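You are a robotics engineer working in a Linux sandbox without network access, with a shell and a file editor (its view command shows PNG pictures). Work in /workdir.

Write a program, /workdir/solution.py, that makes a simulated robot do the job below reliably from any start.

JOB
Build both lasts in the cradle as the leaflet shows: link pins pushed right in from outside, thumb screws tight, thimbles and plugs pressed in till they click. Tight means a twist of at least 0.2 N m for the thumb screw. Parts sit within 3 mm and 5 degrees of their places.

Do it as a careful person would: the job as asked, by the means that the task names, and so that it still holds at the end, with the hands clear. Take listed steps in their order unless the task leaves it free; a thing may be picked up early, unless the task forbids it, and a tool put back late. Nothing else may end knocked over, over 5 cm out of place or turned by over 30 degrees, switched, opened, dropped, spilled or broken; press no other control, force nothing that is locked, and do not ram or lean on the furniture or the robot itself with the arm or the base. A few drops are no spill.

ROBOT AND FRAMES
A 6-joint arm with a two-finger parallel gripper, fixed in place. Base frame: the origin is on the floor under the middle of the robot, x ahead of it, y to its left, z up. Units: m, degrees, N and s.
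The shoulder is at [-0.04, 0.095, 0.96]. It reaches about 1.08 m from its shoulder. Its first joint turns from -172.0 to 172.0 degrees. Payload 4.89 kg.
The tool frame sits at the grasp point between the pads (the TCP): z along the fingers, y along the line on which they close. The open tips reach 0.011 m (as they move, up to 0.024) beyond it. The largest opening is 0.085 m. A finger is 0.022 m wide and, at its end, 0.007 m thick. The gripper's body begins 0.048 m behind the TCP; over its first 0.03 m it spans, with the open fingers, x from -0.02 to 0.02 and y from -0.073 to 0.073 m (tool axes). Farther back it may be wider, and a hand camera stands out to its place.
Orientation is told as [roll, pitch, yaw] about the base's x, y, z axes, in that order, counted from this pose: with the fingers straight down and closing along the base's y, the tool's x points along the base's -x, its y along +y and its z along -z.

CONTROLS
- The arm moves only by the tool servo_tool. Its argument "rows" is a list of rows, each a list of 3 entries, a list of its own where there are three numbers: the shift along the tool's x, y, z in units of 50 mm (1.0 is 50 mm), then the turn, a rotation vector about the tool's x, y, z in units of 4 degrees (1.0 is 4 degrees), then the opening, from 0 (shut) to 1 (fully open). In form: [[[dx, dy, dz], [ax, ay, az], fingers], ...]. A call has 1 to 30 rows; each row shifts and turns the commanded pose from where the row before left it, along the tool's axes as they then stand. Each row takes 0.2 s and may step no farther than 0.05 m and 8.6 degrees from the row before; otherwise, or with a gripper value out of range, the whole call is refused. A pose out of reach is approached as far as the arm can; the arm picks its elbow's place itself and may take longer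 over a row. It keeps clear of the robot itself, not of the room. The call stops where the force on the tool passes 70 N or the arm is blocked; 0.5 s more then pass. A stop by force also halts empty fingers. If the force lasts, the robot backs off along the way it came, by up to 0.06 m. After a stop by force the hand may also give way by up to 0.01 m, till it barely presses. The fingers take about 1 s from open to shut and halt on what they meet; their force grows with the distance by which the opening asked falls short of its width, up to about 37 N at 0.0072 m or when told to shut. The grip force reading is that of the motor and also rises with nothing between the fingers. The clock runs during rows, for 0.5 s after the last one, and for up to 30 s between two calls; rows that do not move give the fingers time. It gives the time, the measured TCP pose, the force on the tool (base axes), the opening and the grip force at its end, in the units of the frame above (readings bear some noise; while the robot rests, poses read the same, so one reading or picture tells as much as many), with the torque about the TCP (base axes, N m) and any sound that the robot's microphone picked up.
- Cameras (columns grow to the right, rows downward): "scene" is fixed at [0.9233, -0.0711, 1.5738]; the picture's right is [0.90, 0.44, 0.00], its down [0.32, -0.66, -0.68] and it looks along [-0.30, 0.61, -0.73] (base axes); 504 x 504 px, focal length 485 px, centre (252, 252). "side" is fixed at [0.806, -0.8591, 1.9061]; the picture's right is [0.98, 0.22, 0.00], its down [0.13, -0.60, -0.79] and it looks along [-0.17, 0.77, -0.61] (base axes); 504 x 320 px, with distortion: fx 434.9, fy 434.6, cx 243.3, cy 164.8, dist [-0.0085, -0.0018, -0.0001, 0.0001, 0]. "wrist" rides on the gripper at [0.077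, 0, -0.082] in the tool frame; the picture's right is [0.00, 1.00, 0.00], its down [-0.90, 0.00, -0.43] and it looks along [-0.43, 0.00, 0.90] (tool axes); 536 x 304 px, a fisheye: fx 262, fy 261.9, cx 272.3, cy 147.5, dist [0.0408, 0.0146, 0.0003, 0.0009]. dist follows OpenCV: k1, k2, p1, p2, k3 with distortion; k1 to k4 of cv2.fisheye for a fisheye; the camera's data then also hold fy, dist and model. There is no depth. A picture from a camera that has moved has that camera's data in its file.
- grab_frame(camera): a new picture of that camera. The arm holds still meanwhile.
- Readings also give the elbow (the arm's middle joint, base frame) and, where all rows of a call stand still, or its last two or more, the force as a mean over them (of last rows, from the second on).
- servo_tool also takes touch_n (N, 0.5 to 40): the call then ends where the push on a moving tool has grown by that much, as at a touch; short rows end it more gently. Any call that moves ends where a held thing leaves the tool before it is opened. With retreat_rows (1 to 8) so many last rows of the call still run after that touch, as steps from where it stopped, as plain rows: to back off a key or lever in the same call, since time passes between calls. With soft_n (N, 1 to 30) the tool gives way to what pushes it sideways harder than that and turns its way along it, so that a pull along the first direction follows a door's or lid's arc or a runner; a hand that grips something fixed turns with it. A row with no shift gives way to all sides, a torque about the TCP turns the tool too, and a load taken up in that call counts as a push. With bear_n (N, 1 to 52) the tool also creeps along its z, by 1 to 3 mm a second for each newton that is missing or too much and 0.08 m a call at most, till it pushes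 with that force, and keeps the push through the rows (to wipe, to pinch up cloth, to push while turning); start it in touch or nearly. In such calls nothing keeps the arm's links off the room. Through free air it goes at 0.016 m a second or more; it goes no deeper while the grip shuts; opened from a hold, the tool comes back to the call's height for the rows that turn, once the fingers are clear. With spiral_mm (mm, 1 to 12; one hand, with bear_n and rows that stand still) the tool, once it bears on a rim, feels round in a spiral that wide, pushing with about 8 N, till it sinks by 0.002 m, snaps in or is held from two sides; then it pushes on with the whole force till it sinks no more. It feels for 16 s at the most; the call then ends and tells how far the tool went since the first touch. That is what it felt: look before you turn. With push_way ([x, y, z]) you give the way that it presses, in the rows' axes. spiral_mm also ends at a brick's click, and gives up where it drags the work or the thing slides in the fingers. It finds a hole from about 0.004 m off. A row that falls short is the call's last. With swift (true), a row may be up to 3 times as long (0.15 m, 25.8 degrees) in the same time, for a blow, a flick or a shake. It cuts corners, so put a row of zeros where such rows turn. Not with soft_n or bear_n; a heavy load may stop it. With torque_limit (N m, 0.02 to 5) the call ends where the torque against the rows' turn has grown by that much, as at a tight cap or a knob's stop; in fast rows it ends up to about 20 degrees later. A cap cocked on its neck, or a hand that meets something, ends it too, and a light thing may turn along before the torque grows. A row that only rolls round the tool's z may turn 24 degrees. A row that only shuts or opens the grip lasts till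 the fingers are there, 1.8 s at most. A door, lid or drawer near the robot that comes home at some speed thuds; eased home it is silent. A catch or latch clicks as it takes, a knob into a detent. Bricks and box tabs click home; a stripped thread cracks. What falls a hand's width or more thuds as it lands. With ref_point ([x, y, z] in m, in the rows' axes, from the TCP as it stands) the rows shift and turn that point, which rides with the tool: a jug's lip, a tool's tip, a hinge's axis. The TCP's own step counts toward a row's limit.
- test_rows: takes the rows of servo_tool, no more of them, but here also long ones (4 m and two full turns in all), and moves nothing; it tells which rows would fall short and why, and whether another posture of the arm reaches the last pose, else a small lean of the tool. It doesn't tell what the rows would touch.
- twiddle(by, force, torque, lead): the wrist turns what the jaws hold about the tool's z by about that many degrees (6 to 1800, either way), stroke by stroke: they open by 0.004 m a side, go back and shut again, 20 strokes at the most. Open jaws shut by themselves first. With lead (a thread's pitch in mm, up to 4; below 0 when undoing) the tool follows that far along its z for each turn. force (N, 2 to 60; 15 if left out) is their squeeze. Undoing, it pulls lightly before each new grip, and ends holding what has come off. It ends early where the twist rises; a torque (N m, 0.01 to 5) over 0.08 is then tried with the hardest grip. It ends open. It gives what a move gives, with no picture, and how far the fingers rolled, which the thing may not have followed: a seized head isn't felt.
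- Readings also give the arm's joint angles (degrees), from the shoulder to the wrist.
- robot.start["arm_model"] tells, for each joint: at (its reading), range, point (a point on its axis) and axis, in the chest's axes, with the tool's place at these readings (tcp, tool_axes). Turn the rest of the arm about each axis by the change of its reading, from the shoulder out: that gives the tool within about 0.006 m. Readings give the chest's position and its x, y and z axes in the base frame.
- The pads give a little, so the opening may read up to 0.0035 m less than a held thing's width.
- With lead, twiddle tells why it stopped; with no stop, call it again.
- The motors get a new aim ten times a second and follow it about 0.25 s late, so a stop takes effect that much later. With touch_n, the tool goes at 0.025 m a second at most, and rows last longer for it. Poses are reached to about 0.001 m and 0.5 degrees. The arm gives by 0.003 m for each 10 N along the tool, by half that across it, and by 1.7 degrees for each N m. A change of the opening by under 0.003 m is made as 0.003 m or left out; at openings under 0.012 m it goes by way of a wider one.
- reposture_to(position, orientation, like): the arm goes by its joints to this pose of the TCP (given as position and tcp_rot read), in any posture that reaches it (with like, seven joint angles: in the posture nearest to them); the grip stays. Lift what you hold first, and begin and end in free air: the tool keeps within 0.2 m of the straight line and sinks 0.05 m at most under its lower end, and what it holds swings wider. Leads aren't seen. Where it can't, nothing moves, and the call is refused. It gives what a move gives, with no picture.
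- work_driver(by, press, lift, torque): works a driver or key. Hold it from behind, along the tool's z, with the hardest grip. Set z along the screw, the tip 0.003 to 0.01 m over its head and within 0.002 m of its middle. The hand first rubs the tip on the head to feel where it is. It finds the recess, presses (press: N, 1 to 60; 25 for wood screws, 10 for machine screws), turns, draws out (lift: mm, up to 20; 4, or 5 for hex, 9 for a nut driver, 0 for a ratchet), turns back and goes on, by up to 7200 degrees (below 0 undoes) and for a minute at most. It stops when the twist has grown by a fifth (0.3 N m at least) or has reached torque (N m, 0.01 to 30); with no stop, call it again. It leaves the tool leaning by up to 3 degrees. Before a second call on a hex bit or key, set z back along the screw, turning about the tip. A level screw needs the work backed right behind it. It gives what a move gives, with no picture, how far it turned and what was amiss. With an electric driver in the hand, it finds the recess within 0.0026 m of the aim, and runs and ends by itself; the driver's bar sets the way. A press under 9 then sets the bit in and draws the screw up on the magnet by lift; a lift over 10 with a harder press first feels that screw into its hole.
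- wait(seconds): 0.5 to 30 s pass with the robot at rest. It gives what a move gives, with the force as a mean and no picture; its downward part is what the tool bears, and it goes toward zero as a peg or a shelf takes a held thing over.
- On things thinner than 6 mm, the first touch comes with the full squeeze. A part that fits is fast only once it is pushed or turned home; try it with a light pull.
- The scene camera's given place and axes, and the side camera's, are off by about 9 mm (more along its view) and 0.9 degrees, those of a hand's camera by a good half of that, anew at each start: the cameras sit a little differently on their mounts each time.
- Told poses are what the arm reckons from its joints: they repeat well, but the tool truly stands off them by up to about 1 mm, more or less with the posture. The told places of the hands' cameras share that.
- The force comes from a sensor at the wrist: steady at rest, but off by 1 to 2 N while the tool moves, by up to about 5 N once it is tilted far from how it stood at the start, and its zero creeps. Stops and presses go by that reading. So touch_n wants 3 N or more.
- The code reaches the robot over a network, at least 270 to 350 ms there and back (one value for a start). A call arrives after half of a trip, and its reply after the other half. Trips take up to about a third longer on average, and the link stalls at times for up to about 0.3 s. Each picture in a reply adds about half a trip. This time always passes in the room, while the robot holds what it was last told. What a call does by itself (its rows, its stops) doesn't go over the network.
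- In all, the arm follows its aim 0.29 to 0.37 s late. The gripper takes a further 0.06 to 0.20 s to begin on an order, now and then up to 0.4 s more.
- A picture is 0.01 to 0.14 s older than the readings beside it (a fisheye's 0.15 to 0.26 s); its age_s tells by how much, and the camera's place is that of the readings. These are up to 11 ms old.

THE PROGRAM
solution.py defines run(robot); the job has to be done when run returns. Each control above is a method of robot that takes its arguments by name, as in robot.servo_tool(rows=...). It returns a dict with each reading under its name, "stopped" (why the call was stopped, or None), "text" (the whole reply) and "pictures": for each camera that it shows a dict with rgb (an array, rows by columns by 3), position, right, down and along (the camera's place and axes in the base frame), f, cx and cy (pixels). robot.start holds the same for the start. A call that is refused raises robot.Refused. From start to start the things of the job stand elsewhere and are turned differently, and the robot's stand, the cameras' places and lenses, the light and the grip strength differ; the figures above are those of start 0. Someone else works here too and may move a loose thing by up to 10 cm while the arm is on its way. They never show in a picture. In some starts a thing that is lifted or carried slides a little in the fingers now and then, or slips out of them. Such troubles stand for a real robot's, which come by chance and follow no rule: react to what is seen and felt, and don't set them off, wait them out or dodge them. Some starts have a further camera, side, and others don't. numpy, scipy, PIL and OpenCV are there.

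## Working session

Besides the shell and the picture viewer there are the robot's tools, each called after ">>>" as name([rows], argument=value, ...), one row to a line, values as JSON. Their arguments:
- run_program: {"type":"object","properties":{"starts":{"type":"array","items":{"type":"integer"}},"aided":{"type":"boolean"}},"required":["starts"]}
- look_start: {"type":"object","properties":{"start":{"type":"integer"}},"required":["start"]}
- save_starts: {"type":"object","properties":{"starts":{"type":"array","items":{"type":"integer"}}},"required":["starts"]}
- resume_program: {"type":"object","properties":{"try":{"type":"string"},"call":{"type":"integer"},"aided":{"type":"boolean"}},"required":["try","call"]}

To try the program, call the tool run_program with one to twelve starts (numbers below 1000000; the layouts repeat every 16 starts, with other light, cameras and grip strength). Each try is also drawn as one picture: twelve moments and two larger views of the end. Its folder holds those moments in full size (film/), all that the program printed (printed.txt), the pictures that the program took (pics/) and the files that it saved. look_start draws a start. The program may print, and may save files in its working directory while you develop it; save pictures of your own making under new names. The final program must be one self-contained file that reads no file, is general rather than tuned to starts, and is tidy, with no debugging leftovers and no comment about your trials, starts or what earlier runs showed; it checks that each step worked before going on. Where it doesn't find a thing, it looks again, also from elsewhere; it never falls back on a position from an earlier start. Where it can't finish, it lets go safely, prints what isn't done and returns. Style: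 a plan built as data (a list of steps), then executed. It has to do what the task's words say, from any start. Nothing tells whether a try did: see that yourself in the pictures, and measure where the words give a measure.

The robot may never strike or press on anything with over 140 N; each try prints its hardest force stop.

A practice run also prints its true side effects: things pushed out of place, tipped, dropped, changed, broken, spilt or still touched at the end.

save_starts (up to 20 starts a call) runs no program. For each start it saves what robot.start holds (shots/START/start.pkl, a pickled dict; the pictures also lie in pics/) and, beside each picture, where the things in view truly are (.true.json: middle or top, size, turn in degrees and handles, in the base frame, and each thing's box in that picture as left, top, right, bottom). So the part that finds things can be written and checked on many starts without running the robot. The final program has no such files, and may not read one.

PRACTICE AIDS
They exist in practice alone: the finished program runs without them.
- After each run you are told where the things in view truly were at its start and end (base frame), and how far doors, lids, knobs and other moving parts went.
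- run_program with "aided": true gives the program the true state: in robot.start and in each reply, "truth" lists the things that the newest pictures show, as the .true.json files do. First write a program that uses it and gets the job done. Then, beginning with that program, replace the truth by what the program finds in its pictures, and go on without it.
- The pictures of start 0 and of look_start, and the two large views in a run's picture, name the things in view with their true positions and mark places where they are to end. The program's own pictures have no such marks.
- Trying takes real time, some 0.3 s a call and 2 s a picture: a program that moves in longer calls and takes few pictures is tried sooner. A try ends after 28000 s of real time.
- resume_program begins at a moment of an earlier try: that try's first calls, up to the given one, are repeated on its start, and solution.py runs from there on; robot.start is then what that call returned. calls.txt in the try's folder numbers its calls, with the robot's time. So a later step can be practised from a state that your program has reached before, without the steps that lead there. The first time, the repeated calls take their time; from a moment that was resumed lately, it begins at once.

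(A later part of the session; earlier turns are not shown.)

```bash
cd /workdir; cat src/d_hand.py src/e_bench.py
```

```text
# ---------------------------------------------------------------- the hand

FULL_OPENING, SHOULDER, WRIST_RADIUS = 0.085, np.array([0.06, 0, 0.96]), 0.068
CAMERA_AT, CAMERA_WAY = np.array([0.077, 0, -0.0812]), unit(np.array([-0.43, 0, 0.90]))


def wrist_axes(T):
    """For a frame of the tool: the wrist's middle, and the ways into it from the two joints before it."""
    wrist = T[:3, 3] - 0.242 * T[:3, 2]
    x, y = wrist[:2] - SHOULDER[:2]
    swing = math.atan2(y, x) - math.asin(min(1, 0.1333 / math.hypot(x, y)))
    sideways = np.array([-math.sin(swing), math.cos(swing), 0])
    return wrist, unit(np.cross(T[:3, 2], sideways)), sideways


def wrist_joints(T):
    wrist, link, sideways = wrist_axes(T)
    return np.array([wrist, wrist - 0.0997 * link, wrist - 0.0997 * link - 0.1333 * sideways])


def span(T):
    """How far the arm has to stretch."""
    return norm(wrist_joints(T)[2] - SHOULDER)


def last_joint(T):
    link = wrist_axes(T)[1]
    return math.degrees(math.atan2(link @ T[:3, 1], -link @ T[:3, 0]))


def in_reach(T):
    return T[2, 2] < -0.45 and 0.25 < span(T) < 0.808 and abs(last_joint(T)) < 171


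def pulled_in(T):
    """T, drawn towards the robot as far as the arm needs."""
    while span(T) > 0.803:
        T = shifted(T, -0.005 * unit(T[:3, 3] * (1, 1, 0)))
    return T


def between(A, B, step, turn=8.0):
    """Frames from A to B along a straight line, turning the way that the last joint allows."""
    roll_a, roll_b = last_joint(A), last_joint(B)
    A, B = A @ frame(yaw=-roll_a), B @ frame(yaw=-roll_b)
    whole = offset(A, B)
    count = max(1, math.ceil(norm(whole[:3]) * MM / step), math.ceil(norm(whole[3:] + Z * (roll_b - roll_a)) / turn))
    return [A @ nudge(whole * s) @ frame(yaw=roll_a + s * (roll_b - roll_a)) for s in np.arange(1, count + 1) / count]


def tip_reach(opening):
    """How far the finger tips stand beyond the tool's frame."""
    return np.interp(opening / MM, (0, 20, 40, 55, 70, 81, 85), (24.2, 24.3, 23, 20.3, 16.8, 13, 11)) * MM


def box(x, y, z):
    """The corners of a box, from its three ranges in mm."""
    return np.array([(a, b, c) for a in x for b in y for c in z]) * MM


def finger_boxes(opening):
    """The ranges in mm that the pads and their links take up in the tool's frame."""
    half, tip = opening / 2 / MM, tip_reach(opening) / MM
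    one = [((-11, 11), (half, half + 8), (tip - 38, tip)),
           ((-14, 14), (half + 2, half + 22), (tip - 50, tip - 30)),
           ((-19, 19), (half - 1, half + 31), (-70, tip - 44))]
    return np.array(one + [(x, (-y[1], -y[0]), z) for x, y, z in one])


BODY = np.array([((-20, 20), (-30, 30), (-70, -48)), ((-42, 42), (-45, 45), (-200, -64)), ((40, 106), (-22, 22), (-130, -72))])


def within(points, boxes, margin):
    """Whether a point comes within a margin of one of the boxes, all in mm."""
    low, high = boxes[..., 0] - margin, boxes[..., 1] + margin
    points = points[((points > low.min(0)) & (points < high.max(0))).all(1), None]
    return ((points > low) & (points < high)).all(2).any()


class Hand:
    """Moves the tool between frames and keeps the latest readings."""

    def __init__(self, robot):
        self.robot, self.clicks, self.slipped = robot, 0, False
        self.note(robot.start)
        self.aim, self.asked = self.pose, min(self.opening, FULL_OPENING)
        self.white, self.mount = np.ones(3), np.eye(4)

    def note(self, reply):
        roll, pitch, yaw = reply["tcp_rot"]
        self.pose = frame(reply["position"], yaw, pitch, roll) @ FINGERS_DOWN
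        self.force, self.moment = np.array(reply["force"]), np.array(reply["moment"])
        self.opening, self.stopped = reply["opening"], reply["stopped"]
        self.clicks += bool(re.search(r"heard:.*(snap|click)", reply["text"]))
        self.slipped |= "left the tool" in (self.stopped or "")

    def _near(self, T):
        miss = offset(self.pose, T)
        return norm(miss[:3]) < 2 and norm(miss[3:]) < 1.5

    def _send(self, path, **feel):
        steps = [offset(a, b) for a, b in zip(path, path[1:])]
        rows = [[(v[:3] / 50).tolist(), (v[3:] / 4).tolist(), self.asked / FULL_OPENING] for v in steps]
        self.note(self.robot.servo_tool(rows=rows, **feel))

    def go(self, *goals, opening=None, step=0.045, rest=2, **feel):
        """Moves through the goals; feel holds the options of servo_tool. Tells whether it went all the way."""
        if opening is not None:
            self.asked = opening
        path = [self.aim]
        for goal in goals:
            path += between(path[-1], goal, step)
        end = path[-1]
        path += [end] * rest
        for first in range(0, len(path) - 1, 30):
            self._send(path[first:first + 31], **feel)
            if self.stopped:
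                break
        if not (self.stopped or feel or self._near(end)):
            self._send([end] * 5)
        self.aim = self.pose
        if self.stopped or norm(offset(self.pose, end)[:3]) > 4:
            return False
        # The motors' aim persists between calls, and the tool rests within half a millimetre of it.
        self.aim = self.pose @ nudge(np.clip(offset(self.pose, end), -0.35, 0.35))
        self.aim[:3, 3] = np.clip(end[:3, 3], self.pose[:3, 3] - 0.55 * MM, self.pose[:3, 3] + 0.55 * MM)
        return True

    def shift(self, by, **options):
        return self.go(shifted(self.aim, by), **options)

    def grip(self, opening):
        self.go(opening=opening, rest=1)
        self.slipped = False

    def twiddle(self, by, torque):
        """Turns a screw, and tells how far the fingers rolled."""
        reply = self.robot.twiddle(by=by, force=15, torque=torque, lead=math.copysign(THREAD_PITCH, by))
        self.note(reply)
        self.aim, self.asked = self.pose, min(self.opening, FULL_OPENING)
        return abs(reply["fingers rolled"])

    def look(self):
        """A picture of the hand camera, with the fingers left out."""
        picture = self.robot.grab_frame(camera="wrist")["pictures"]["wrist"]
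        view = View({**picture, "position": apply(self.pose, CAMERA_AT)}, self.white, self.mount, self.pose)
        return view.without(apply(self.pose, box(*ranges)) for ranges in finger_boxes(self.opening) + (-1.5, 1.5))


# ---------------------------------------------------------------- getting about

CLEAR_HEIGHT = 0.13      # over the bench, for the empty hand
CARRY_HEIGHT = 0.014     # over whatever lies below, for a load: it can't fall far
CLEAR_OF_LEAFLET = 0.07  # in the cradle's x: the empty hand travels on the robot's side of this


def vantage(target, distance, yaw, pitch=10):
    """A frame of the tool in reach from which the camera looks at target."""
    for lean in np.arange(pitch, -31, -5):
        T = frame(yaw=yaw, pitch=lean) @ FINGERS_DOWN
        T[:3, 3] = target - T[:3, :3] @ (CAMERA_AT + distance * CAMERA_WAY)
        if in_reach(T):
            break
    return pulled_in(T)


def surroundings(x, y, leaflet_x):
    """The height over the bench that the leaflet and the neighbouring work may take up."""
    return np.maximum(np.clip((x - leaflet_x) / 0.55, 0, 0.4) * (abs(y) < 0.33), 0.16 * (abs(y) > 0.53))


class Obstacles:
    """Some things as they stand, for telling where the hand and its load have room."""

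    def __init__(self, top, things):
        self.top, self.chart = top, Chart(top, 0.38, 0.6)
        points = np.vstack([apply(thing.T, thing.shape.skin) for thing in things])
        self.points = points[points[:, 2] > top[2, 3] + 3 * MM]
        self.heights = np.zeros(self.chart.x.shape)
        np.maximum.at(self.heights, self.chart.cells(self.points), self.points[:, 2] - top[2, 3])
        self.relief = np.maximum(cv2.dilate(self.heights, np.ones((5, 5))), surroundings(self.chart.x, self.chart.y, 0.15))

    def headroom(self, points):
        """How far the lowest of each set of points is over what lies below it or close beside it."""
        return (points[..., 2] - self.top[2, 3] - self.relief[self.chart.cells(points)]).min(-1)

    def admit(self, T, *openings):
        """Whether the arm reaches T and touches nothing there, with the fingers at these openings in mm."""
        if not in_reach(T):
            return False
        boxes = np.vstack([BODY] + [finger_boxes(opening * MM) for opening in openings])
        corners = apply(inv(self.top) @ T, [box(*ranges) for ranges in boxes])
        joints = wrist_joints(T)
        x, y, z = np.vstack([corners[1], corners[2], apply(inv(self.top), joints) + WRIST_RADIUS * unit(X - Z)]).T
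        if corners[..., 2].min() < 0.8 * MM or (z < surroundings(x, y, 0.19) + 0.02).any():
            return False
        if any(np.linalg.norm(self.points - joint, axis=1).min() < WRIST_RADIUS for joint in joints if joint[2] < BENCH_Z + 0.22):
            return False
        boxes[..., 2, 1] -= 1.2
        return not within(apply(inv(T), self.points) / MM, boxes, 2.0)


class Bench:
    """Knows where the things are, and takes the hand about among them."""

    def __init__(self, hand):
        self.hand, self.things, self.cradle = hand, [], None
        self.held, self.in_hand = None, None

    @property
    def top(self):
        return self.cradle @ mm(z=-CRADLE_Z)

    @property
    def load(self):
        """The frame of the held thing."""
        return self.hand.pose @ self.in_hand

    def loose(self, kind):
        return [thing for thing in self.things if thing.kind == kind and not thing.built]

    def others(self, thing):
        return [other for other in self.things if other is not thing]

    def obstacles(self, but=None):
        return Obstacles(self.top, self.others(but))

    def move(self, *goals, **options):
        if not self.hand.go(*goals, **options):
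            raise Trouble(f"the arm did not get to where it was sent ({self.hand.stopped})")

    def raised(self, T):
        """T, lifted till the empty hand passes over the things on the bench."""
        level = max([BENCH_Z + CLEAR_HEIGHT] + [thing.corners[:, 2].max() + 0.02 for thing in self.things])
        lowest = min(apply(T, box((-11, 11), (-50, 50), (24,)))[:, 2].min(), wrist_joints(T)[:, 2].min() - WRIST_RADIUS)
        return pulled_in(shifted(T, Z * max(0, level - lowest)))

    def travel(self, goal, opening=None):
        """Takes the empty hand up, across clear of the leaflet, and down to goal."""
        start, end = self.raised(self.hand.aim), self.raised(goal)
        way = [start, end, end, goal]
        if self.cradle is not None and norm(offset(start, end)) > 50:
            way[1:1] = [shifted(T, -self.cradle[:3, 0] * max(0, apply(inv(self.cradle), T[:3, 3])[0] - CLEAR_OF_LEAFLET))
                        for T in (start, end)]
        self.move(start, *way, opening=opening)

    def look_from(self, T):
        self.travel(T, FULL_OPENING)
        return self.hand.look()

    def carry(self, T):
        """Takes the held thing to T by the lowest of some arcs, keeping close over the things below."""
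        start, goal, room = self.hand.aim, T @ inv(self.in_hand), self.obstacles(self.held)
        hull = [np.mgrid[tuple(slice(low, high, 1j * math.ceil(1.5 + (high - low) / 22)) for low, high in ranges)]
                for ranges in np.vstack([finger_boxes(self.hand.opening), BODY])]
        hull = np.vstack([grid.reshape(3, -1).T * MM for grid in hull] + [apply(self.in_hand, self.held.shape.skin[::2])])
        path = [start] + between(start, goal, 0.016, 6)
        ball = WRIST_RADIUS * np.array([-Z, X - Z, -X - Z, Y - Z, -Y - Z])
        points = np.array([np.vstack([apply(U, hull), *(wrist_joints(U)[:, None] + ball)]) for U in path])
        lowest = np.array([apply(U @ self.in_hand, self.held.shape.corners)[:, 2].min() for U in path]) - self.top[2, 3]
        length, bulge = norm(goal[:2, 3] - start[:2, 3]), np.sin(np.linspace(0, np.pi, len(path)))
        arcs = []
        for a, b in itertools.product(np.linspace(-0.45, 0.45, 7), repeat=2):
            shifts = np.outer(bulge, length * np.array([a, b, 0]))
            lifts = np.pad(CARRY_HEIGHT - room.headroom(points + shifts[:, None]), 1, "edge")
            shifts[:, 2] = np.max([lifts[:-2], lifts[1:-1], lifts[2:]], 0)
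            arc = [shifted(U, by) for U, by in zip(path, shifts)]
            brink = max(0, -0.14 - apply(inv(self.top), [U[:3, 3] for U in arc])[:, 0].min())
            cost = np.mean(lowest + shifts[:, 2]) + 0.05 * math.hypot(a, b) + brink + any(span(U) > 0.806 for U in arc)
            arcs.append((cost, arc))
        arc = [pulled_in(U) for U in min(arcs, key=lambda pair: pair[0])[1]]
        self.move(arc[0], *arc, arc[-1], goal, step=0.022)


# ---------------------------------------------------------------- finding things

class Finder(Bench):
    """Finds the things on the bench."""

    def __init__(self, hand):
        super().__init__(hand)
        self.usual_edges, self.lost_at, self.lost_in = None, None, []

    def find_cradle(self):
        """Finds the cradle and, by it, how the hand camera sits on its mount."""
        hand, fixed = self.hand, self.hand.robot.start["pictures"]
        places = [T for name in ("scene", "side") if name in fixed for _, T in cradle_candidates(View(fixed[name]))]
        places += [frame(yaw=swing) @ frame((0.7, 0, BENCH_Z)) for swing in (45, 15, 75, -15, -45, -75)]
        for place in places:
            first = self.look_from(vantage(place[:3, 3], 0.40, heading(place), 15))
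            found = [T for score, T in cradle_candidates(first) if score > 1.3]
            if not found:
                continue
            hand.white = hand.white * bench_white(first, found[0])
            views = [self.look_from(vantage(found[0][:3, 3], distance, heading(found[0]) + turn, pitch))
                     for turn, pitch, distance in ((0, -20, 0.3), (-45, 0, 0.26), (-90, 10, 0.26),
                                                   (45, 0, 0.26), (90, 10, 0.26), (115, 0, 0.26))]
            result = calibrate(views, found[0])
            if result.support > 0.75:
                hand.mount, self.cradle = nudge(result.values[:6]), result.T
                self.things = [Thing("cradle", self.cradle)] + [Thing("peg", self.cradle @ mm(x, y)) for x, y in PEGS]
                return
        raise Trouble("the cradle was not found")

    def missing(self):
        return PARTS - Counter(thing.kind for thing in self.things)

    def find_parts(self, views):
        """Finds the wooden parts that stand upright on the bench."""
        self.things = [thing for thing in self.things if thing.built or thing.kind not in WOODEN]
        fits = [(result, kind) for kind in WOODEN if self.missing()[kind]
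                for result in search(kind, views, Chart(self.top, 0.38, 0.6), 12) if result.support > 0.6 and result.share > 0.9]
        for result, kind in sorted(fits, key=lambda pair: -pair[0].support):
            if self.missing()[kind] and all(overlap(SHAPES[kind], result.T, thing.shape, thing.T) < (0.05 if thing.kind in FLAT else 0.25)
                                            for thing in self.things if thing.kind in WOODEN + FLAT):
                self.things.append(Thing(kind, result.T))

    def place_tray(self, tray, T):
        tray.T = T
        for thing in self.things:
            if thing.tray is tray:
                thing.T = T @ thing.in_tray

    def find_trays(self, views):
        """Finds both trays, each turned so that its plug and its screw are where they show."""
        def yellowness(T):
            spots = np.array([apply(T @ U, (0, 0, 0)) for kind, U in IN_TRAY if kind in ("plug", "thumb screw")])
            return np.mean([has_colour(view.sample(uv), YELLOW)[k] for view in views for uv in [view.project(spots)]
                            for k in np.flatnonzero(view.shows(uv))] or [0])

        found = []
        for result in search("tray", views, Chart(self.top, 0.38, 0.6), 6):
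            if result.support > 0.5 and all(norm(result.T[:3, 3] - turns[0][:3, 3]) > 0.1 for turns in found):
                found.append([result.T @ frame(yaw=turn) for turn in (0, 90, 180, 270)])
        for tray in self.loose("tray") if found else ():
            T = min(itertools.chain(*found), key=lambda T: norm(offset(tray.T, T)))
            if norm(offset(tray.T, T)) < 130:
                self.place_tray(tray, T)
        stocked = [T for turns in found for T in [max(turns, key=yellowness)] if yellowness(T) > 0.6]
        if not self.loose("tray") and len(stocked) >= 2:
            for tray in (Thing("tray", T) for T in stocked[:2]):
                self.things += [tray] + [Thing(kind, tray.T @ U, tray, U) for kind, U in IN_TRAY]

    def views_of(self, point):
        """Close views of a point from all sides that the arm gets to."""
        room, wide = self.obstacles(), FULL_OPENING / MM
        stands = [self.raised(vantage(point, 0.22, heading(self.cradle) + yaw, pitch))
                  for yaw, pitch in ((-125, -5), (-65, -12), (0, -15), (0, 25), (65, -12), (125, -5))]
        return [self.look_from(T) for T in stands if room.admit(T, wide)]

    def examine(self, kind, point, things, hints=()):
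        """The frame of a thing that lies in any way near a point, or None."""
        views = self.views_of(point)
        if len(views) < 2:
            return None
        first = guesses(kind, point, views, things, attitudes(kind))
        point = apply(first[0][1], SHAPES[kind].middle)
        found = guesses(kind, point, views, things, [shifted(T, -T[:3, 3]) for _, T in first[:80]])
        likely = [T for score, T in found[:5] if score > (0.25 if SHAPES[kind].colour is STEEL else 0.35)] + list(hints)
        result = fit_lying(kind, likely, views, things) if likely else None
        return result.T if result and result.support > 0.55 and result.count > 60 else None

    def odd_places(self, kind, views):
        """The places where something shows that may be a thing of this kind, the likeliest first."""
        shape, room = SHAPES[kind], self.obstacles()
        chart, points = room.chart, room.chart.points(room.heights + 0.35 * shape.radius)
        odd = oddness(points, views, shape.colour, self.things)
        if shape.colour is STEEL:
            odd = np.maximum(odd - cv2.dilate(self.usual_edges, np.ones((3, 3))), 0)
        odd = cv2.GaussianBlur(odd * (abs(chart.x) < 0.26) * (abs(chart.y) < 0.53), (0, 0), 0.4 * shape.radius / chart.CELL)
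        if self.lost_at is not None:
            odd /= 1 + (np.linalg.norm((points - self.lost_at)[..., :2], axis=-1) / 0.15) ** 2
        for _ in range(3):
            point = points[np.unravel_index(odd.argmax(), odd.shape)]
            yield point
            odd[np.linalg.norm((points - point)[..., :2], axis=-1) < max(shape.radius, 0.025)] = 0

    def find_stray(self, kind, views):
        """Finds a thing that has fallen: into the seat that it was over, or anywhere else."""
        hints = [T for lost, T in self.lost_in if lost == kind]
        places = [(apply(hints[0], SHAPES[kind].middle), hints)] if hints else []
        for point, hints in places + [(point, ()) for point in self.odd_places(kind, views)]:
            T = self.examine(kind, point, self.things, hints)
            if T is not None:
                self.things.append(Thing(kind, T))
                return

    def survey(self):
        """Finds what is loose on the bench, looking from other sides while something is missing."""
        for turn in (25, 55, 80):
            views = [self.look_from(vantage(apply(self.cradle, (x, y, 0)), 0.38, heading(self.cradle) + yaw))
                     for x, y, yaw in ((0, 0.3, turn), (0, 0.3, -turn), (-0.06, 0, 0), (0, -0.3, turn), (0, -0.3, -turn))]
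            self.find_trays(views)
            self.find_parts(views)
            if not self.loose("tray"):
                continue
            if self.usual_edges is None:
                room = self.obstacles()
                self.usual_edges = oddness(room.chart.points(room.heights + 0.01), views, STEEL, self.things)
            for kind in self.missing().elements():
                self.find_stray(kind, views)
            if not self.missing():
                self.lost_at, self.lost_in = None, []
                return
        raise Trouble("not found: " + ", ".join(self.missing()))
```

```bash
cd /workdir; cat src/f_grips.py src/g_handling.py
```

```text
# ---------------------------------------------------------------- grips

@dataclass(frozen=True)
class Handling:
    """How a kind of thing is held and brought to its seat, in mm."""
    hold: tuple           # x and z of the finger tips in the thing's frame, for building it in
    width: float          # between the pads, there
    opening: float        # of the fingers on their way in and out
    pinches: tuple        # further places to hold it by, as (point, closing direction, width)
    rests: tuple          # groups of attitudes in which it stays on the bench, the handiest first
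    tip: tuple            # the point that has to find its place
    lead: float           # how far before its seat the thing may first touch
    aside: float = 0      # how far it keeps along x from its neighbour until then
    short: float = 0      # how far before its seat it is let go
    slack: float = 6      # how much earlier it may get there if it has slid in the fingers
    way: tuple = (0, 0, -1)


UPRIGHT, ON_REAR, ON_FRONT = [frame()], [frame(pitch=-90)], [frame(pitch=90)]
FOREPART_HANDLING = Handling((66, 4), 82, 85, (((66, 0, 13), Y, 82), ((45, 0, 25), Z, 50), ((13, 0, 20), Y, 55)),
                             (UPRIGHT, ON_REAR), (70, 0, 0), 24)
HANDLING = {
    "left forepart": FOREPART_HANDLING,
    "right forepart": FOREPART_HANDLING,
    "heel part": Handling((-55, 31), 54, 72, (((-52, 0, 36), Y, 55), ((-22, 0, 25), Z, 50), ((-16, 0, 30), Y, 53)),
                          (UPRIGHT, ON_FRONT), (-50, 0, 0), 24, aside=-2.5),
    "cone block": Handling((38, 8), 41, 62, (((38, 0, 17), Y, 41), ((28, 0, 22), Z, 45), ((14, 0, 17), Y, 44), ((62, 0, 14), Y, 45)),
                           (UPRIGHT, ON_REAR), (40, 0, 0), 21, aside=2.5),
    "link plate": Handling((0, -14), 6, 20, (((0, 0, -22), X, 58), ((0, 0, -22), Z, 44), ((0, 0, -8), Y, 6), ((0, 0, -36), Y, 6),
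                                             ((20, 0, -22), Y, 6), ((-20, 0, -22), Y, 6)),
                           (UPRIGHT, [frame(roll=90), frame(roll=-90)]), (0, 0, -44), 32),
    "link pin": Handling((-1.5, -8), 13.5, 24, (((6.5, 0, 0), Y, 13.5), ((30, 0, 0), Y, 5.5), ((30.5, 0, 0), X, 61)),
                         (UPRIGHT,), (61, 0, 0), 52, slack=3, way=(1, 0, 0)),
    "thumb screw": Handling((0, -10), 26, 40, (((0, 0, -6.5), Y, 26), ((0, 0, -24), Y, 14), ((0, 0, -28.5), Z, 57)),
                            (ON_REAR + ON_FRONT,), (0, 0, -57), 25, short=5.5),
    "thimble": Handling((0, -9), 21, 35, (((0, 0, -3), Y, 21), ((0, 0, -20), Y, 13.6), ((0, 0, -18), Z, 36)),
                        (UPRIGHT, ON_REAR + ON_FRONT), (0, 0, -36), 34, short=7),
    "plug": Handling((0, -6), 16, 30, (((0, 0, -6), Y, 16), ((0, 0, -11), Z, 22)),
                     (UPRIGHT, ON_REAR + ON_FRONT), (0, 0, -22), 15, short=4, slack=4),
}
STEEPEST = 62  # the most that the tool leans


@dataclass(frozen=True, eq=False)
class Grip:
    T: np.ndarray    # the tool's frame in the thing's
    width: float
    opening: float
    cost: float
    usual: bool = False
    builds: bool = False


def from_above(x, z, width, pitch=0):
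    """The tool's frame with the lowest corner of its finger tips at x and z, in mm."""
    corner = 11 * abs(math.sin(math.radians(pitch)))
    return mm(x, 0, z + corner, pitch=pitch) @ FINGERS_DOWN @ frame((0, 0, -tip_reach(width * MM)))


@functools.cache
def grips_of(kind):
    """All ways of holding a kind of thing: the usual ones, and those for a thing that is hard to get at."""
    how, shape, wooden = HANDLING[kind], SHAPES[kind], kind in WOODEN
    grips = [Grip(from_above(how.hold[0], how.hold[1] + up, how.width, pitch), how.width, how.opening, abs(pitch) + up - 100, True, True)
             for pitch in (0, -8, 8, -16) for up in ((0, 7) if wooden else (0, 3, 4.5) if kind == "link pin" else (0,))]
    depths, sides = ((14, 7), (0,)) if wooden else ((9, 6, 3.5, 1.2), (0, 5, -5, 9.5, -9.5))
    for rank, (point, closing, width) in enumerate(how.pinches):
        opening = min(width + (16 if wooden else 11), FULL_OPENING / MM)
        for pitch, depth, side, flip in itertools.product(range(0, 360, 15), depths, sides, (0, 180)):
            T = (mm(*point) @ spin(90 * np.cross(Y, closing)) @ frame(pitch=pitch)
                 @ mm(side, 0, depth - tip_reach(width * MM) / MM, yaw=flip))
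            skin = apply(inv(T), shape.skin) / MM
            if not (within(skin, BODY, 3) or within(skin, finger_boxes(opening * MM), 0) or within(skin, finger_boxes(width * MM), -3)):
                cost = 15 * rank + 1.5 * (depths[0] - depth) + abs(side)
                grips.append(Grip(T, width, opening, cost, builds=rank == 0 and ROUND.get(kind) is Z))
    return grips


def twins(kind, T):
    """Frames at which a thing lies just as it does at T."""
    if kind not in ROUND:
        return [T, T @ frame(yaw=180)] if kind == "link plate" else [T]
    axis, level = ROUND[kind], np.cross(Z, T[:3, :3] @ ROUND[kind]) @ T[:3, :3]
    if norm(level) > 0.15:
        T = T @ spin(axis * math.degrees(math.atan2(np.cross(Y, level) @ axis, Y @ level)))
    return [T @ spin(axis * turn) for turn in (0, 180, 30, -30, 150, -150, 60, -60, 120, -120, 90, -90)]


def possible_grips(kind, T, goals, room, building):
    """The grips for which there is room at T and that suit the goals' attitudes, as (frame, grip), the best first."""
    grips = [grip for grip in grips_of(kind) if grip.builds or not building]
    axes, costs = np.array([grip.T[:3, :3] for grip in grips]), np.array([grip.cost for grip in grips])
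    late = np.min([angle(axes[:, :, 2] @ goal[:3, :3].T, -Z) for goal in goals], 0)
    ways = []
    for rank, twin in enumerate(twins(kind, T)):
        early, slope = angle(axes[:, :, 2] @ twin[:3, :3].T, -Z), abs(90 - angle(axes[:, :, 1] @ twin[:3, :3].T, Z))
        total = costs + (early ** 2 + late ** 2) / 100 + slope + 2 * rank
        ways += [(total[k], twin, grips[k]) for k in np.flatnonzero((np.maximum(early, late) < STEEPEST) & (slope < 46))]
    for _, twin, grip in sorted(ways, key=lambda way: way[0]):
        tool = twin @ grip.T
        if room.admit(tool, grip.width, grip.opening) and in_reach(shifted(tool, 0.05 * Z)):
            yield twin, grip


def stands(kind, T):
    """Whether a wooden part stands upright on the bench."""
    return kind in WOODEN and angle(T[:3, 2], Z) < 1 and abs(T[2, 3] - BENCH_Z) < 3.5 * MM


def direct_move(kind, T, seat, room):
    """How a thing can go straight from T to its seat, as (its frame, grip, its frame in the seat), or None."""
    if kind in WOODEN and not stands(kind, T):
        return None
    seats = twins(kind, seat) if ROUND.get(kind) is Z else [seat]
    for twin, grip in itertools.islice(possible_grips(kind, T, [seat], room, True), 150):
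        for goal in seats:
            tool = shifted(goal @ grip.T, HANDLING[kind].short * MM * Z)
            if in_reach(shifted(tool, 0.05 * Z)) and (grip.usual or room.admit(tool, grip.width, grip.opening)):
                return twin, grip, goal
    return None


def free_spots(kind, T, attitude, room):
    """Frames on the bench at which a thing in some attitude would stand clear of all else, the handiest first."""
    shape, chart = SHAPES[kind], room.chart
    taken = (room.relief > 0) | (chart.x < -0.21) | (abs(chart.y) > 0.47)
    space = cv2.distanceTransform(np.uint8(~taken), cv2.DIST_L2, 5) * chart.CELL
    chosen = (space > 0.02) & (chart.x < 0.11) & (np.indices(space.shape) % 4 == 0).all(0)
    places = chart.points(0)[chosen]
    costs = np.linalg.norm(places - apply(T, shape.middle), axis=1) - 2.5 * np.minimum(space[chosen], shape.radius + 0.04)
    lying = attitude @ frame(-shape.middle)
    lying = shifted(lying, -Z * apply(lying, shape.corners)[:, 2].min())
    turned = sorted((frame(yaw=heading(chart.T) + yaw) @ lying for yaw in range(0, 360, 30)), key=lambda U: norm(offset(T, U)[3:]))
    for place in places[costs.argsort()]:
        for spot in (shifted(U, place) for U in turned):
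            if space[chart.cells(apply(spot, shape.skin))].min() > 0.008:
                yield spot


def detour(kind, T, seat, room, rests):
    """A move to the bench from where a thing can go on to its seat, by way of handier rests if need be, or None."""
    for level, attitudes in enumerate(rests):
        for twin, grip in itertools.islice(possible_grips(kind, T, attitudes, room, False), 0, 40, 3):
            attitude = min(attitudes, key=lambda U: (U @ grip.T)[2, 2])
            spots = (spot for spot in itertools.islice(free_spots(kind, twin, attitude, room), 300)
                     if room.admit(spot @ grip.T, grip.width, grip.opening) and in_reach(shifted(spot @ grip.T, 0.05 * Z)))
            for spot in itertools.islice(spots, 12):
                if seat is None or direct_move(kind, spot, seat, room) or detour(kind, spot, seat, room, rests[:level]):
                    return twin, grip, spot
    return None


# ---------------------------------------------------------------- taking and placing

class Handler(Finder):
    """Takes things up, carries them and puts them in."""

    def __init__(self, hand):
        super().__init__(hand)
        self.grip, self.width, self.seen_in_hand = None, None, None

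    def lose(self, thing, seat=None):
        """Forgets where a thing is, so that the next survey looks for it: first in this seat."""
        how = HANDLING[thing.kind]
        self.things.remove(thing)
        self.lost_at = thing.middle
        if seat is not None and thing.kind not in WOODEN:
            outs = np.arange(how.short, how.lead - 5, 7) if how.way[0] else (0, how.short)
            self.lost_in = [(thing.kind, seat @ frame(-np.array(how.way) * out * MM)) for out in outs]

    def inspect(self, thing):
        """Goes over a thing and measures where it lies."""
        how = HANDLING[thing.kind]
        if thing.unsure:
            T = self.examine(thing.kind, thing.middle, self.others(thing), [thing.T])
            if T is None:
                self.lose(thing)
                raise Trouble(f"the {thing.kind} is not where it was put")
            thing.T, thing.unsure = T, False
        if not (thing.tray or stands(thing.kind, thing.T)):
            return
        tool = thing.T @ from_above(*how.hold, how.width)
        if abs(last_joint(tool)) > 160:
            tool = tool @ frame(yaw=180)
        self.travel(pulled_in(shifted(tool, 0.1 * Z)), how.opening * MM)
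        view = self.hand.look()
        if thing.tray:
            result = locate(thing.tray.shape, thing.tray.T, [view], (5, 5, 0, 0, 0, 3), 5)
            self.place_tray(thing.tray, result.T)
        else:
            result = locate(thing.shape, shifted(thing.T, Z * (self.top[2, 3] - thing.T[2, 3])), [view])
            thing.T = result.T
        if result.support < 0.6:
            raise Trouble(f"the {thing.kind} is not where it was")

    def take(self, thing, grip):
        hand, tool = self.hand, thing.T @ grip.T
        near = tool @ mm(z=-45)
        if norm(offset(hand.aim, near)[3:]) > 10 or norm((near - hand.aim)[:2, 3]) > 0.02:
            self.travel(self.raised(near), grip.opening * MM)
        if not hand.go(near, tool, opening=grip.opening * MM, step=0.005, touch_n=6):
            if norm(offset(hand.pose, tool)[:3]) > 3:
                hand.go(near, step=0.01)
                self.lose(thing)
                raise Trouble(f"the fingers met something on their way to the {thing.kind}")
            hand.shift(Z * (0.5 * MM + tip_reach(grip.width * MM) - tip_reach(grip.opening * MM)))
        hand.grip(0)
        if abs(hand.opening / MM - grip.width) > (8 if thing.kind in WOODEN else 3):
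            hand.grip(grip.opening * MM)
            hand.go(near, step=0.01)
            self.lose(thing)
            raise Trouble(f"the fingers did not close on the {thing.kind}")
        # The pads centre the thing and square it up.
        self.in_hand = nudge(offset(hand.pose, tool) * (1, 0, 1, 0, 1, 0)) @ inv(grip.T)
        self.held, self.grip, self.width, self.seen_in_hand, thing.tray = thing, grip, hand.opening, None, None
        if grip.usual and stands(thing.kind, thing.T):
            view = hand.look()
            self.in_hand = inv(hand.pose) @ locate(thing.shape, thing.T, [view], (2, 2, 0, 0, 0, 0.3), 6).T
            self.seen_in_hand = inv(hand.pose) @ locate(thing.shape, self.load, [view], (8, 3, 8, 3, 8, 3), 6).T

    def holding(self):
        return not self.hand.slipped and self.hand.opening > self.width - 4 * MM

    def check_hold(self):
        if not self.holding():
            raise Trouble(f"the {self.held.kind} slipped out of the fingers")

    def watch_load(self, view):
        """Follows a held wooden part if it has slid in the fingers."""
        self.check_hold()
        if self.seen_in_hand is not None:
            result = locate(self.held.shape, self.hand.pose @ self.seen_in_hand, [view], (8, 3, 8, 3, 8, 3), 16)
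            if result.support > 0.5 and np.abs(result.values).max() > 1.3:
                seen = inv(self.hand.pose) @ result.T
                self.in_hand, self.seen_in_hand = seen @ inv(self.seen_in_hand) @ self.in_hand, seen

    @staticmethod
    def to_go(kind, T, seat):
        """How far the tip of a thing at T is before its place in a seat, and how far beside the way in, in mm."""
        tip, way = np.array(HANDLING[kind].tip) * MM, seat[:3, :3] @ HANDLING[kind].way
        miss = (apply(seat, tip) - apply(T, tip)) / MM
        return miss @ way, norm(np.cross(miss, way))

    def entered(self, kind, T, seat):
        """Whether a piece of hardware at T is part of the way into a seat."""
        how, (left, beside) = HANDLING[kind], self.to_go(kind, T, seat)
        return kind not in WOODEN and left < how.lead - 6 and beside < 4 and angle(T[:3, :3] @ how.way, seat[:3, :3] @ how.way) < 8

    def line_up(self, T, way):
        """Brings the held thing to T, its tip as true across the way in as the arm can."""
        hand, tip = self.hand, np.array(HANDLING[self.held.kind].tip) * MM
        hand.go(T @ inv(self.in_hand), step=0.01)
        for _ in range(2):
            self.check_hold()
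            miss = apply(T, tip) - apply(self.load, tip)
            miss -= way * (miss @ way)
            if np.abs(miss).max() < 0.5 * MM:
                break
            hand.shift(miss)

    def put_in(self, seat):
        """Slides the held thing into its seat, feeling round for it if it stops short."""
        hand, kind = self.hand, self.held.kind
        how = HANDLING[kind]
        way = seat[:3, :3] @ how.way
        before = shifted(seat, -way * how.lead * MM)
        if how.aside and not hand.go(before @ mm(how.aside) @ inv(self.in_hand), step=0.005, touch_n=5):
            raise Trouble(f"the {kind} met something on its way down")
        for spiral in (4, 6):
            if not self.entered(kind, self.load, seat):
                self.line_up(before, way)
            hand.shift(way * (self.to_go(kind, self.load, seat)[0] - how.short + 2.5) * MM, step=0.0015, touch_n=5)
            self.check_hold()
            if self.to_go(kind, self.load, seat)[0] < how.short + 2.5:
                return
            hand.go(rest=3, bear_n=7, spiral_mm=spiral, push_way=(way @ hand.pose[:3, :3]).tolist())
            self.check_hold()
            left, beside = self.to_go(kind, self.load, seat)
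            if left < how.short + how.slack and beside < spiral + 2:
                return
            hand.shift(-way * max(how.lead - left, 3) * MM, step=0.003)
        raise Trouble(f"the {kind} does not go in")

    def let_go(self, T):
        hand, thing, self.held = self.hand, self.held, None
        thing.T = T
        hand.grip(self.grip.opening * MM)
        away = hand.aim @ mm(z=-45)
        hand.go(away, self.raised(away), step=0.025)
        return thing

    def set_down(self, spot):
        self.carry(shifted(spot, CARRY_HEIGHT * Z))
        self.hand.shift(-(CARRY_HEIGHT + 0.005) * Z, step=0.0015, touch_n=4)
        self.check_hold()
        thing = self.let_go(spot)
        thing.unsure = not stands(thing.kind, spot)

    def empty_support(self, pin):
        """The nearest place in a tray that has room for a pin, as (tray, frame in it)."""
        places = [(tray, U) for tray in self.loose("tray") for kind, U in IN_TRAY if kind == pin.kind
                  and not any(thing.tray is tray and thing.in_tray is U for thing in self.things)]
        return min(places, key=lambda place: norm((place[0].T @ place[1])[:3, 3] - pin.middle))

    def make_room(self, thing):
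        """Moves aside the nearest of the wooden parts that stand close to a thing."""
        def gap(other):
            return np.linalg.norm(other.corners[:, None] - thing.corners, axis=2).min()

        for other in sorted((other for other in self.others(thing) if other.kind in WOODEN and not other.built), key=gap):
            if gap(other) < 0.06:
                self.inspect(other)
                move = detour(other.kind, other.T, None, self.obstacles(other), HANDLING[other.kind].rests)
                if move:
                    self.take(other, move[1])
                    return self.set_down(move[2])
        raise Trouble(f"the {thing.kind} can't be gripped where it lies")

    def fetch(self, kind, side, seat):
        """Takes up a loose thing so that it can go to a seat, and tells the frame that it is to have there."""
        thing = max(self.loose(kind), key=lambda thing: (not (thing.tray or stands(kind, thing.T)),
                                                         side * thing.middle @ self.cradle[:3, 1]))
        for _ in range(6):
            self.inspect(thing)
            # A stray pin is laid back on its supports, which level it.
            stray_pin = kind == "link pin" and not thing.tray and not self.entered(kind, thing.T, seat)
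            support = self.empty_support(thing) if stray_pin else None
            target, room = support[0].T @ support[1] if stray_pin else seat, self.obstacles(thing)
            direct = direct_move(kind, thing.T, target, room)
            move = direct or detour(kind, thing.T, target, room, HANDLING[kind].rests)
            if not move:
                self.make_room(thing)
                continue
            thing.T, grip, goal = move
            self.take(thing, grip)
            if direct and not stray_pin:
                return goal
            self.set_down(goal)
            if direct:
                (thing.tray, thing.in_tray), thing.unsure = support, False
        raise Trouble(f"the {kind} does not come to lie so that it can be built in")

    def free_hand(self, seat=None):
        """Sets down what the hand still holds, or notes that it has slipped, and lifts the hand clear."""
        hand, thing = self.hand, self.held
        if thing and self.holding():
            room = self.obstacles(thing)
            attitude = min(itertools.chain(UPRIGHT, *HANDLING[thing.kind].rests), key=lambda U: (U @ self.grip.T)[2, 2])
            for spot in free_spots(thing.kind, self.load, attitude, room):
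                if room.admit(spot @ self.grip.T, self.grip.width, self.grip.opening):
                    return self.set_down(spot)
        if thing:
            self.let_go(self.load)
            self.lose(thing, seat if seat is not None and norm(offset(seat, thing.T)[:3]) < 75 else None)
        hand.go(self.raised(hand.aim))
```

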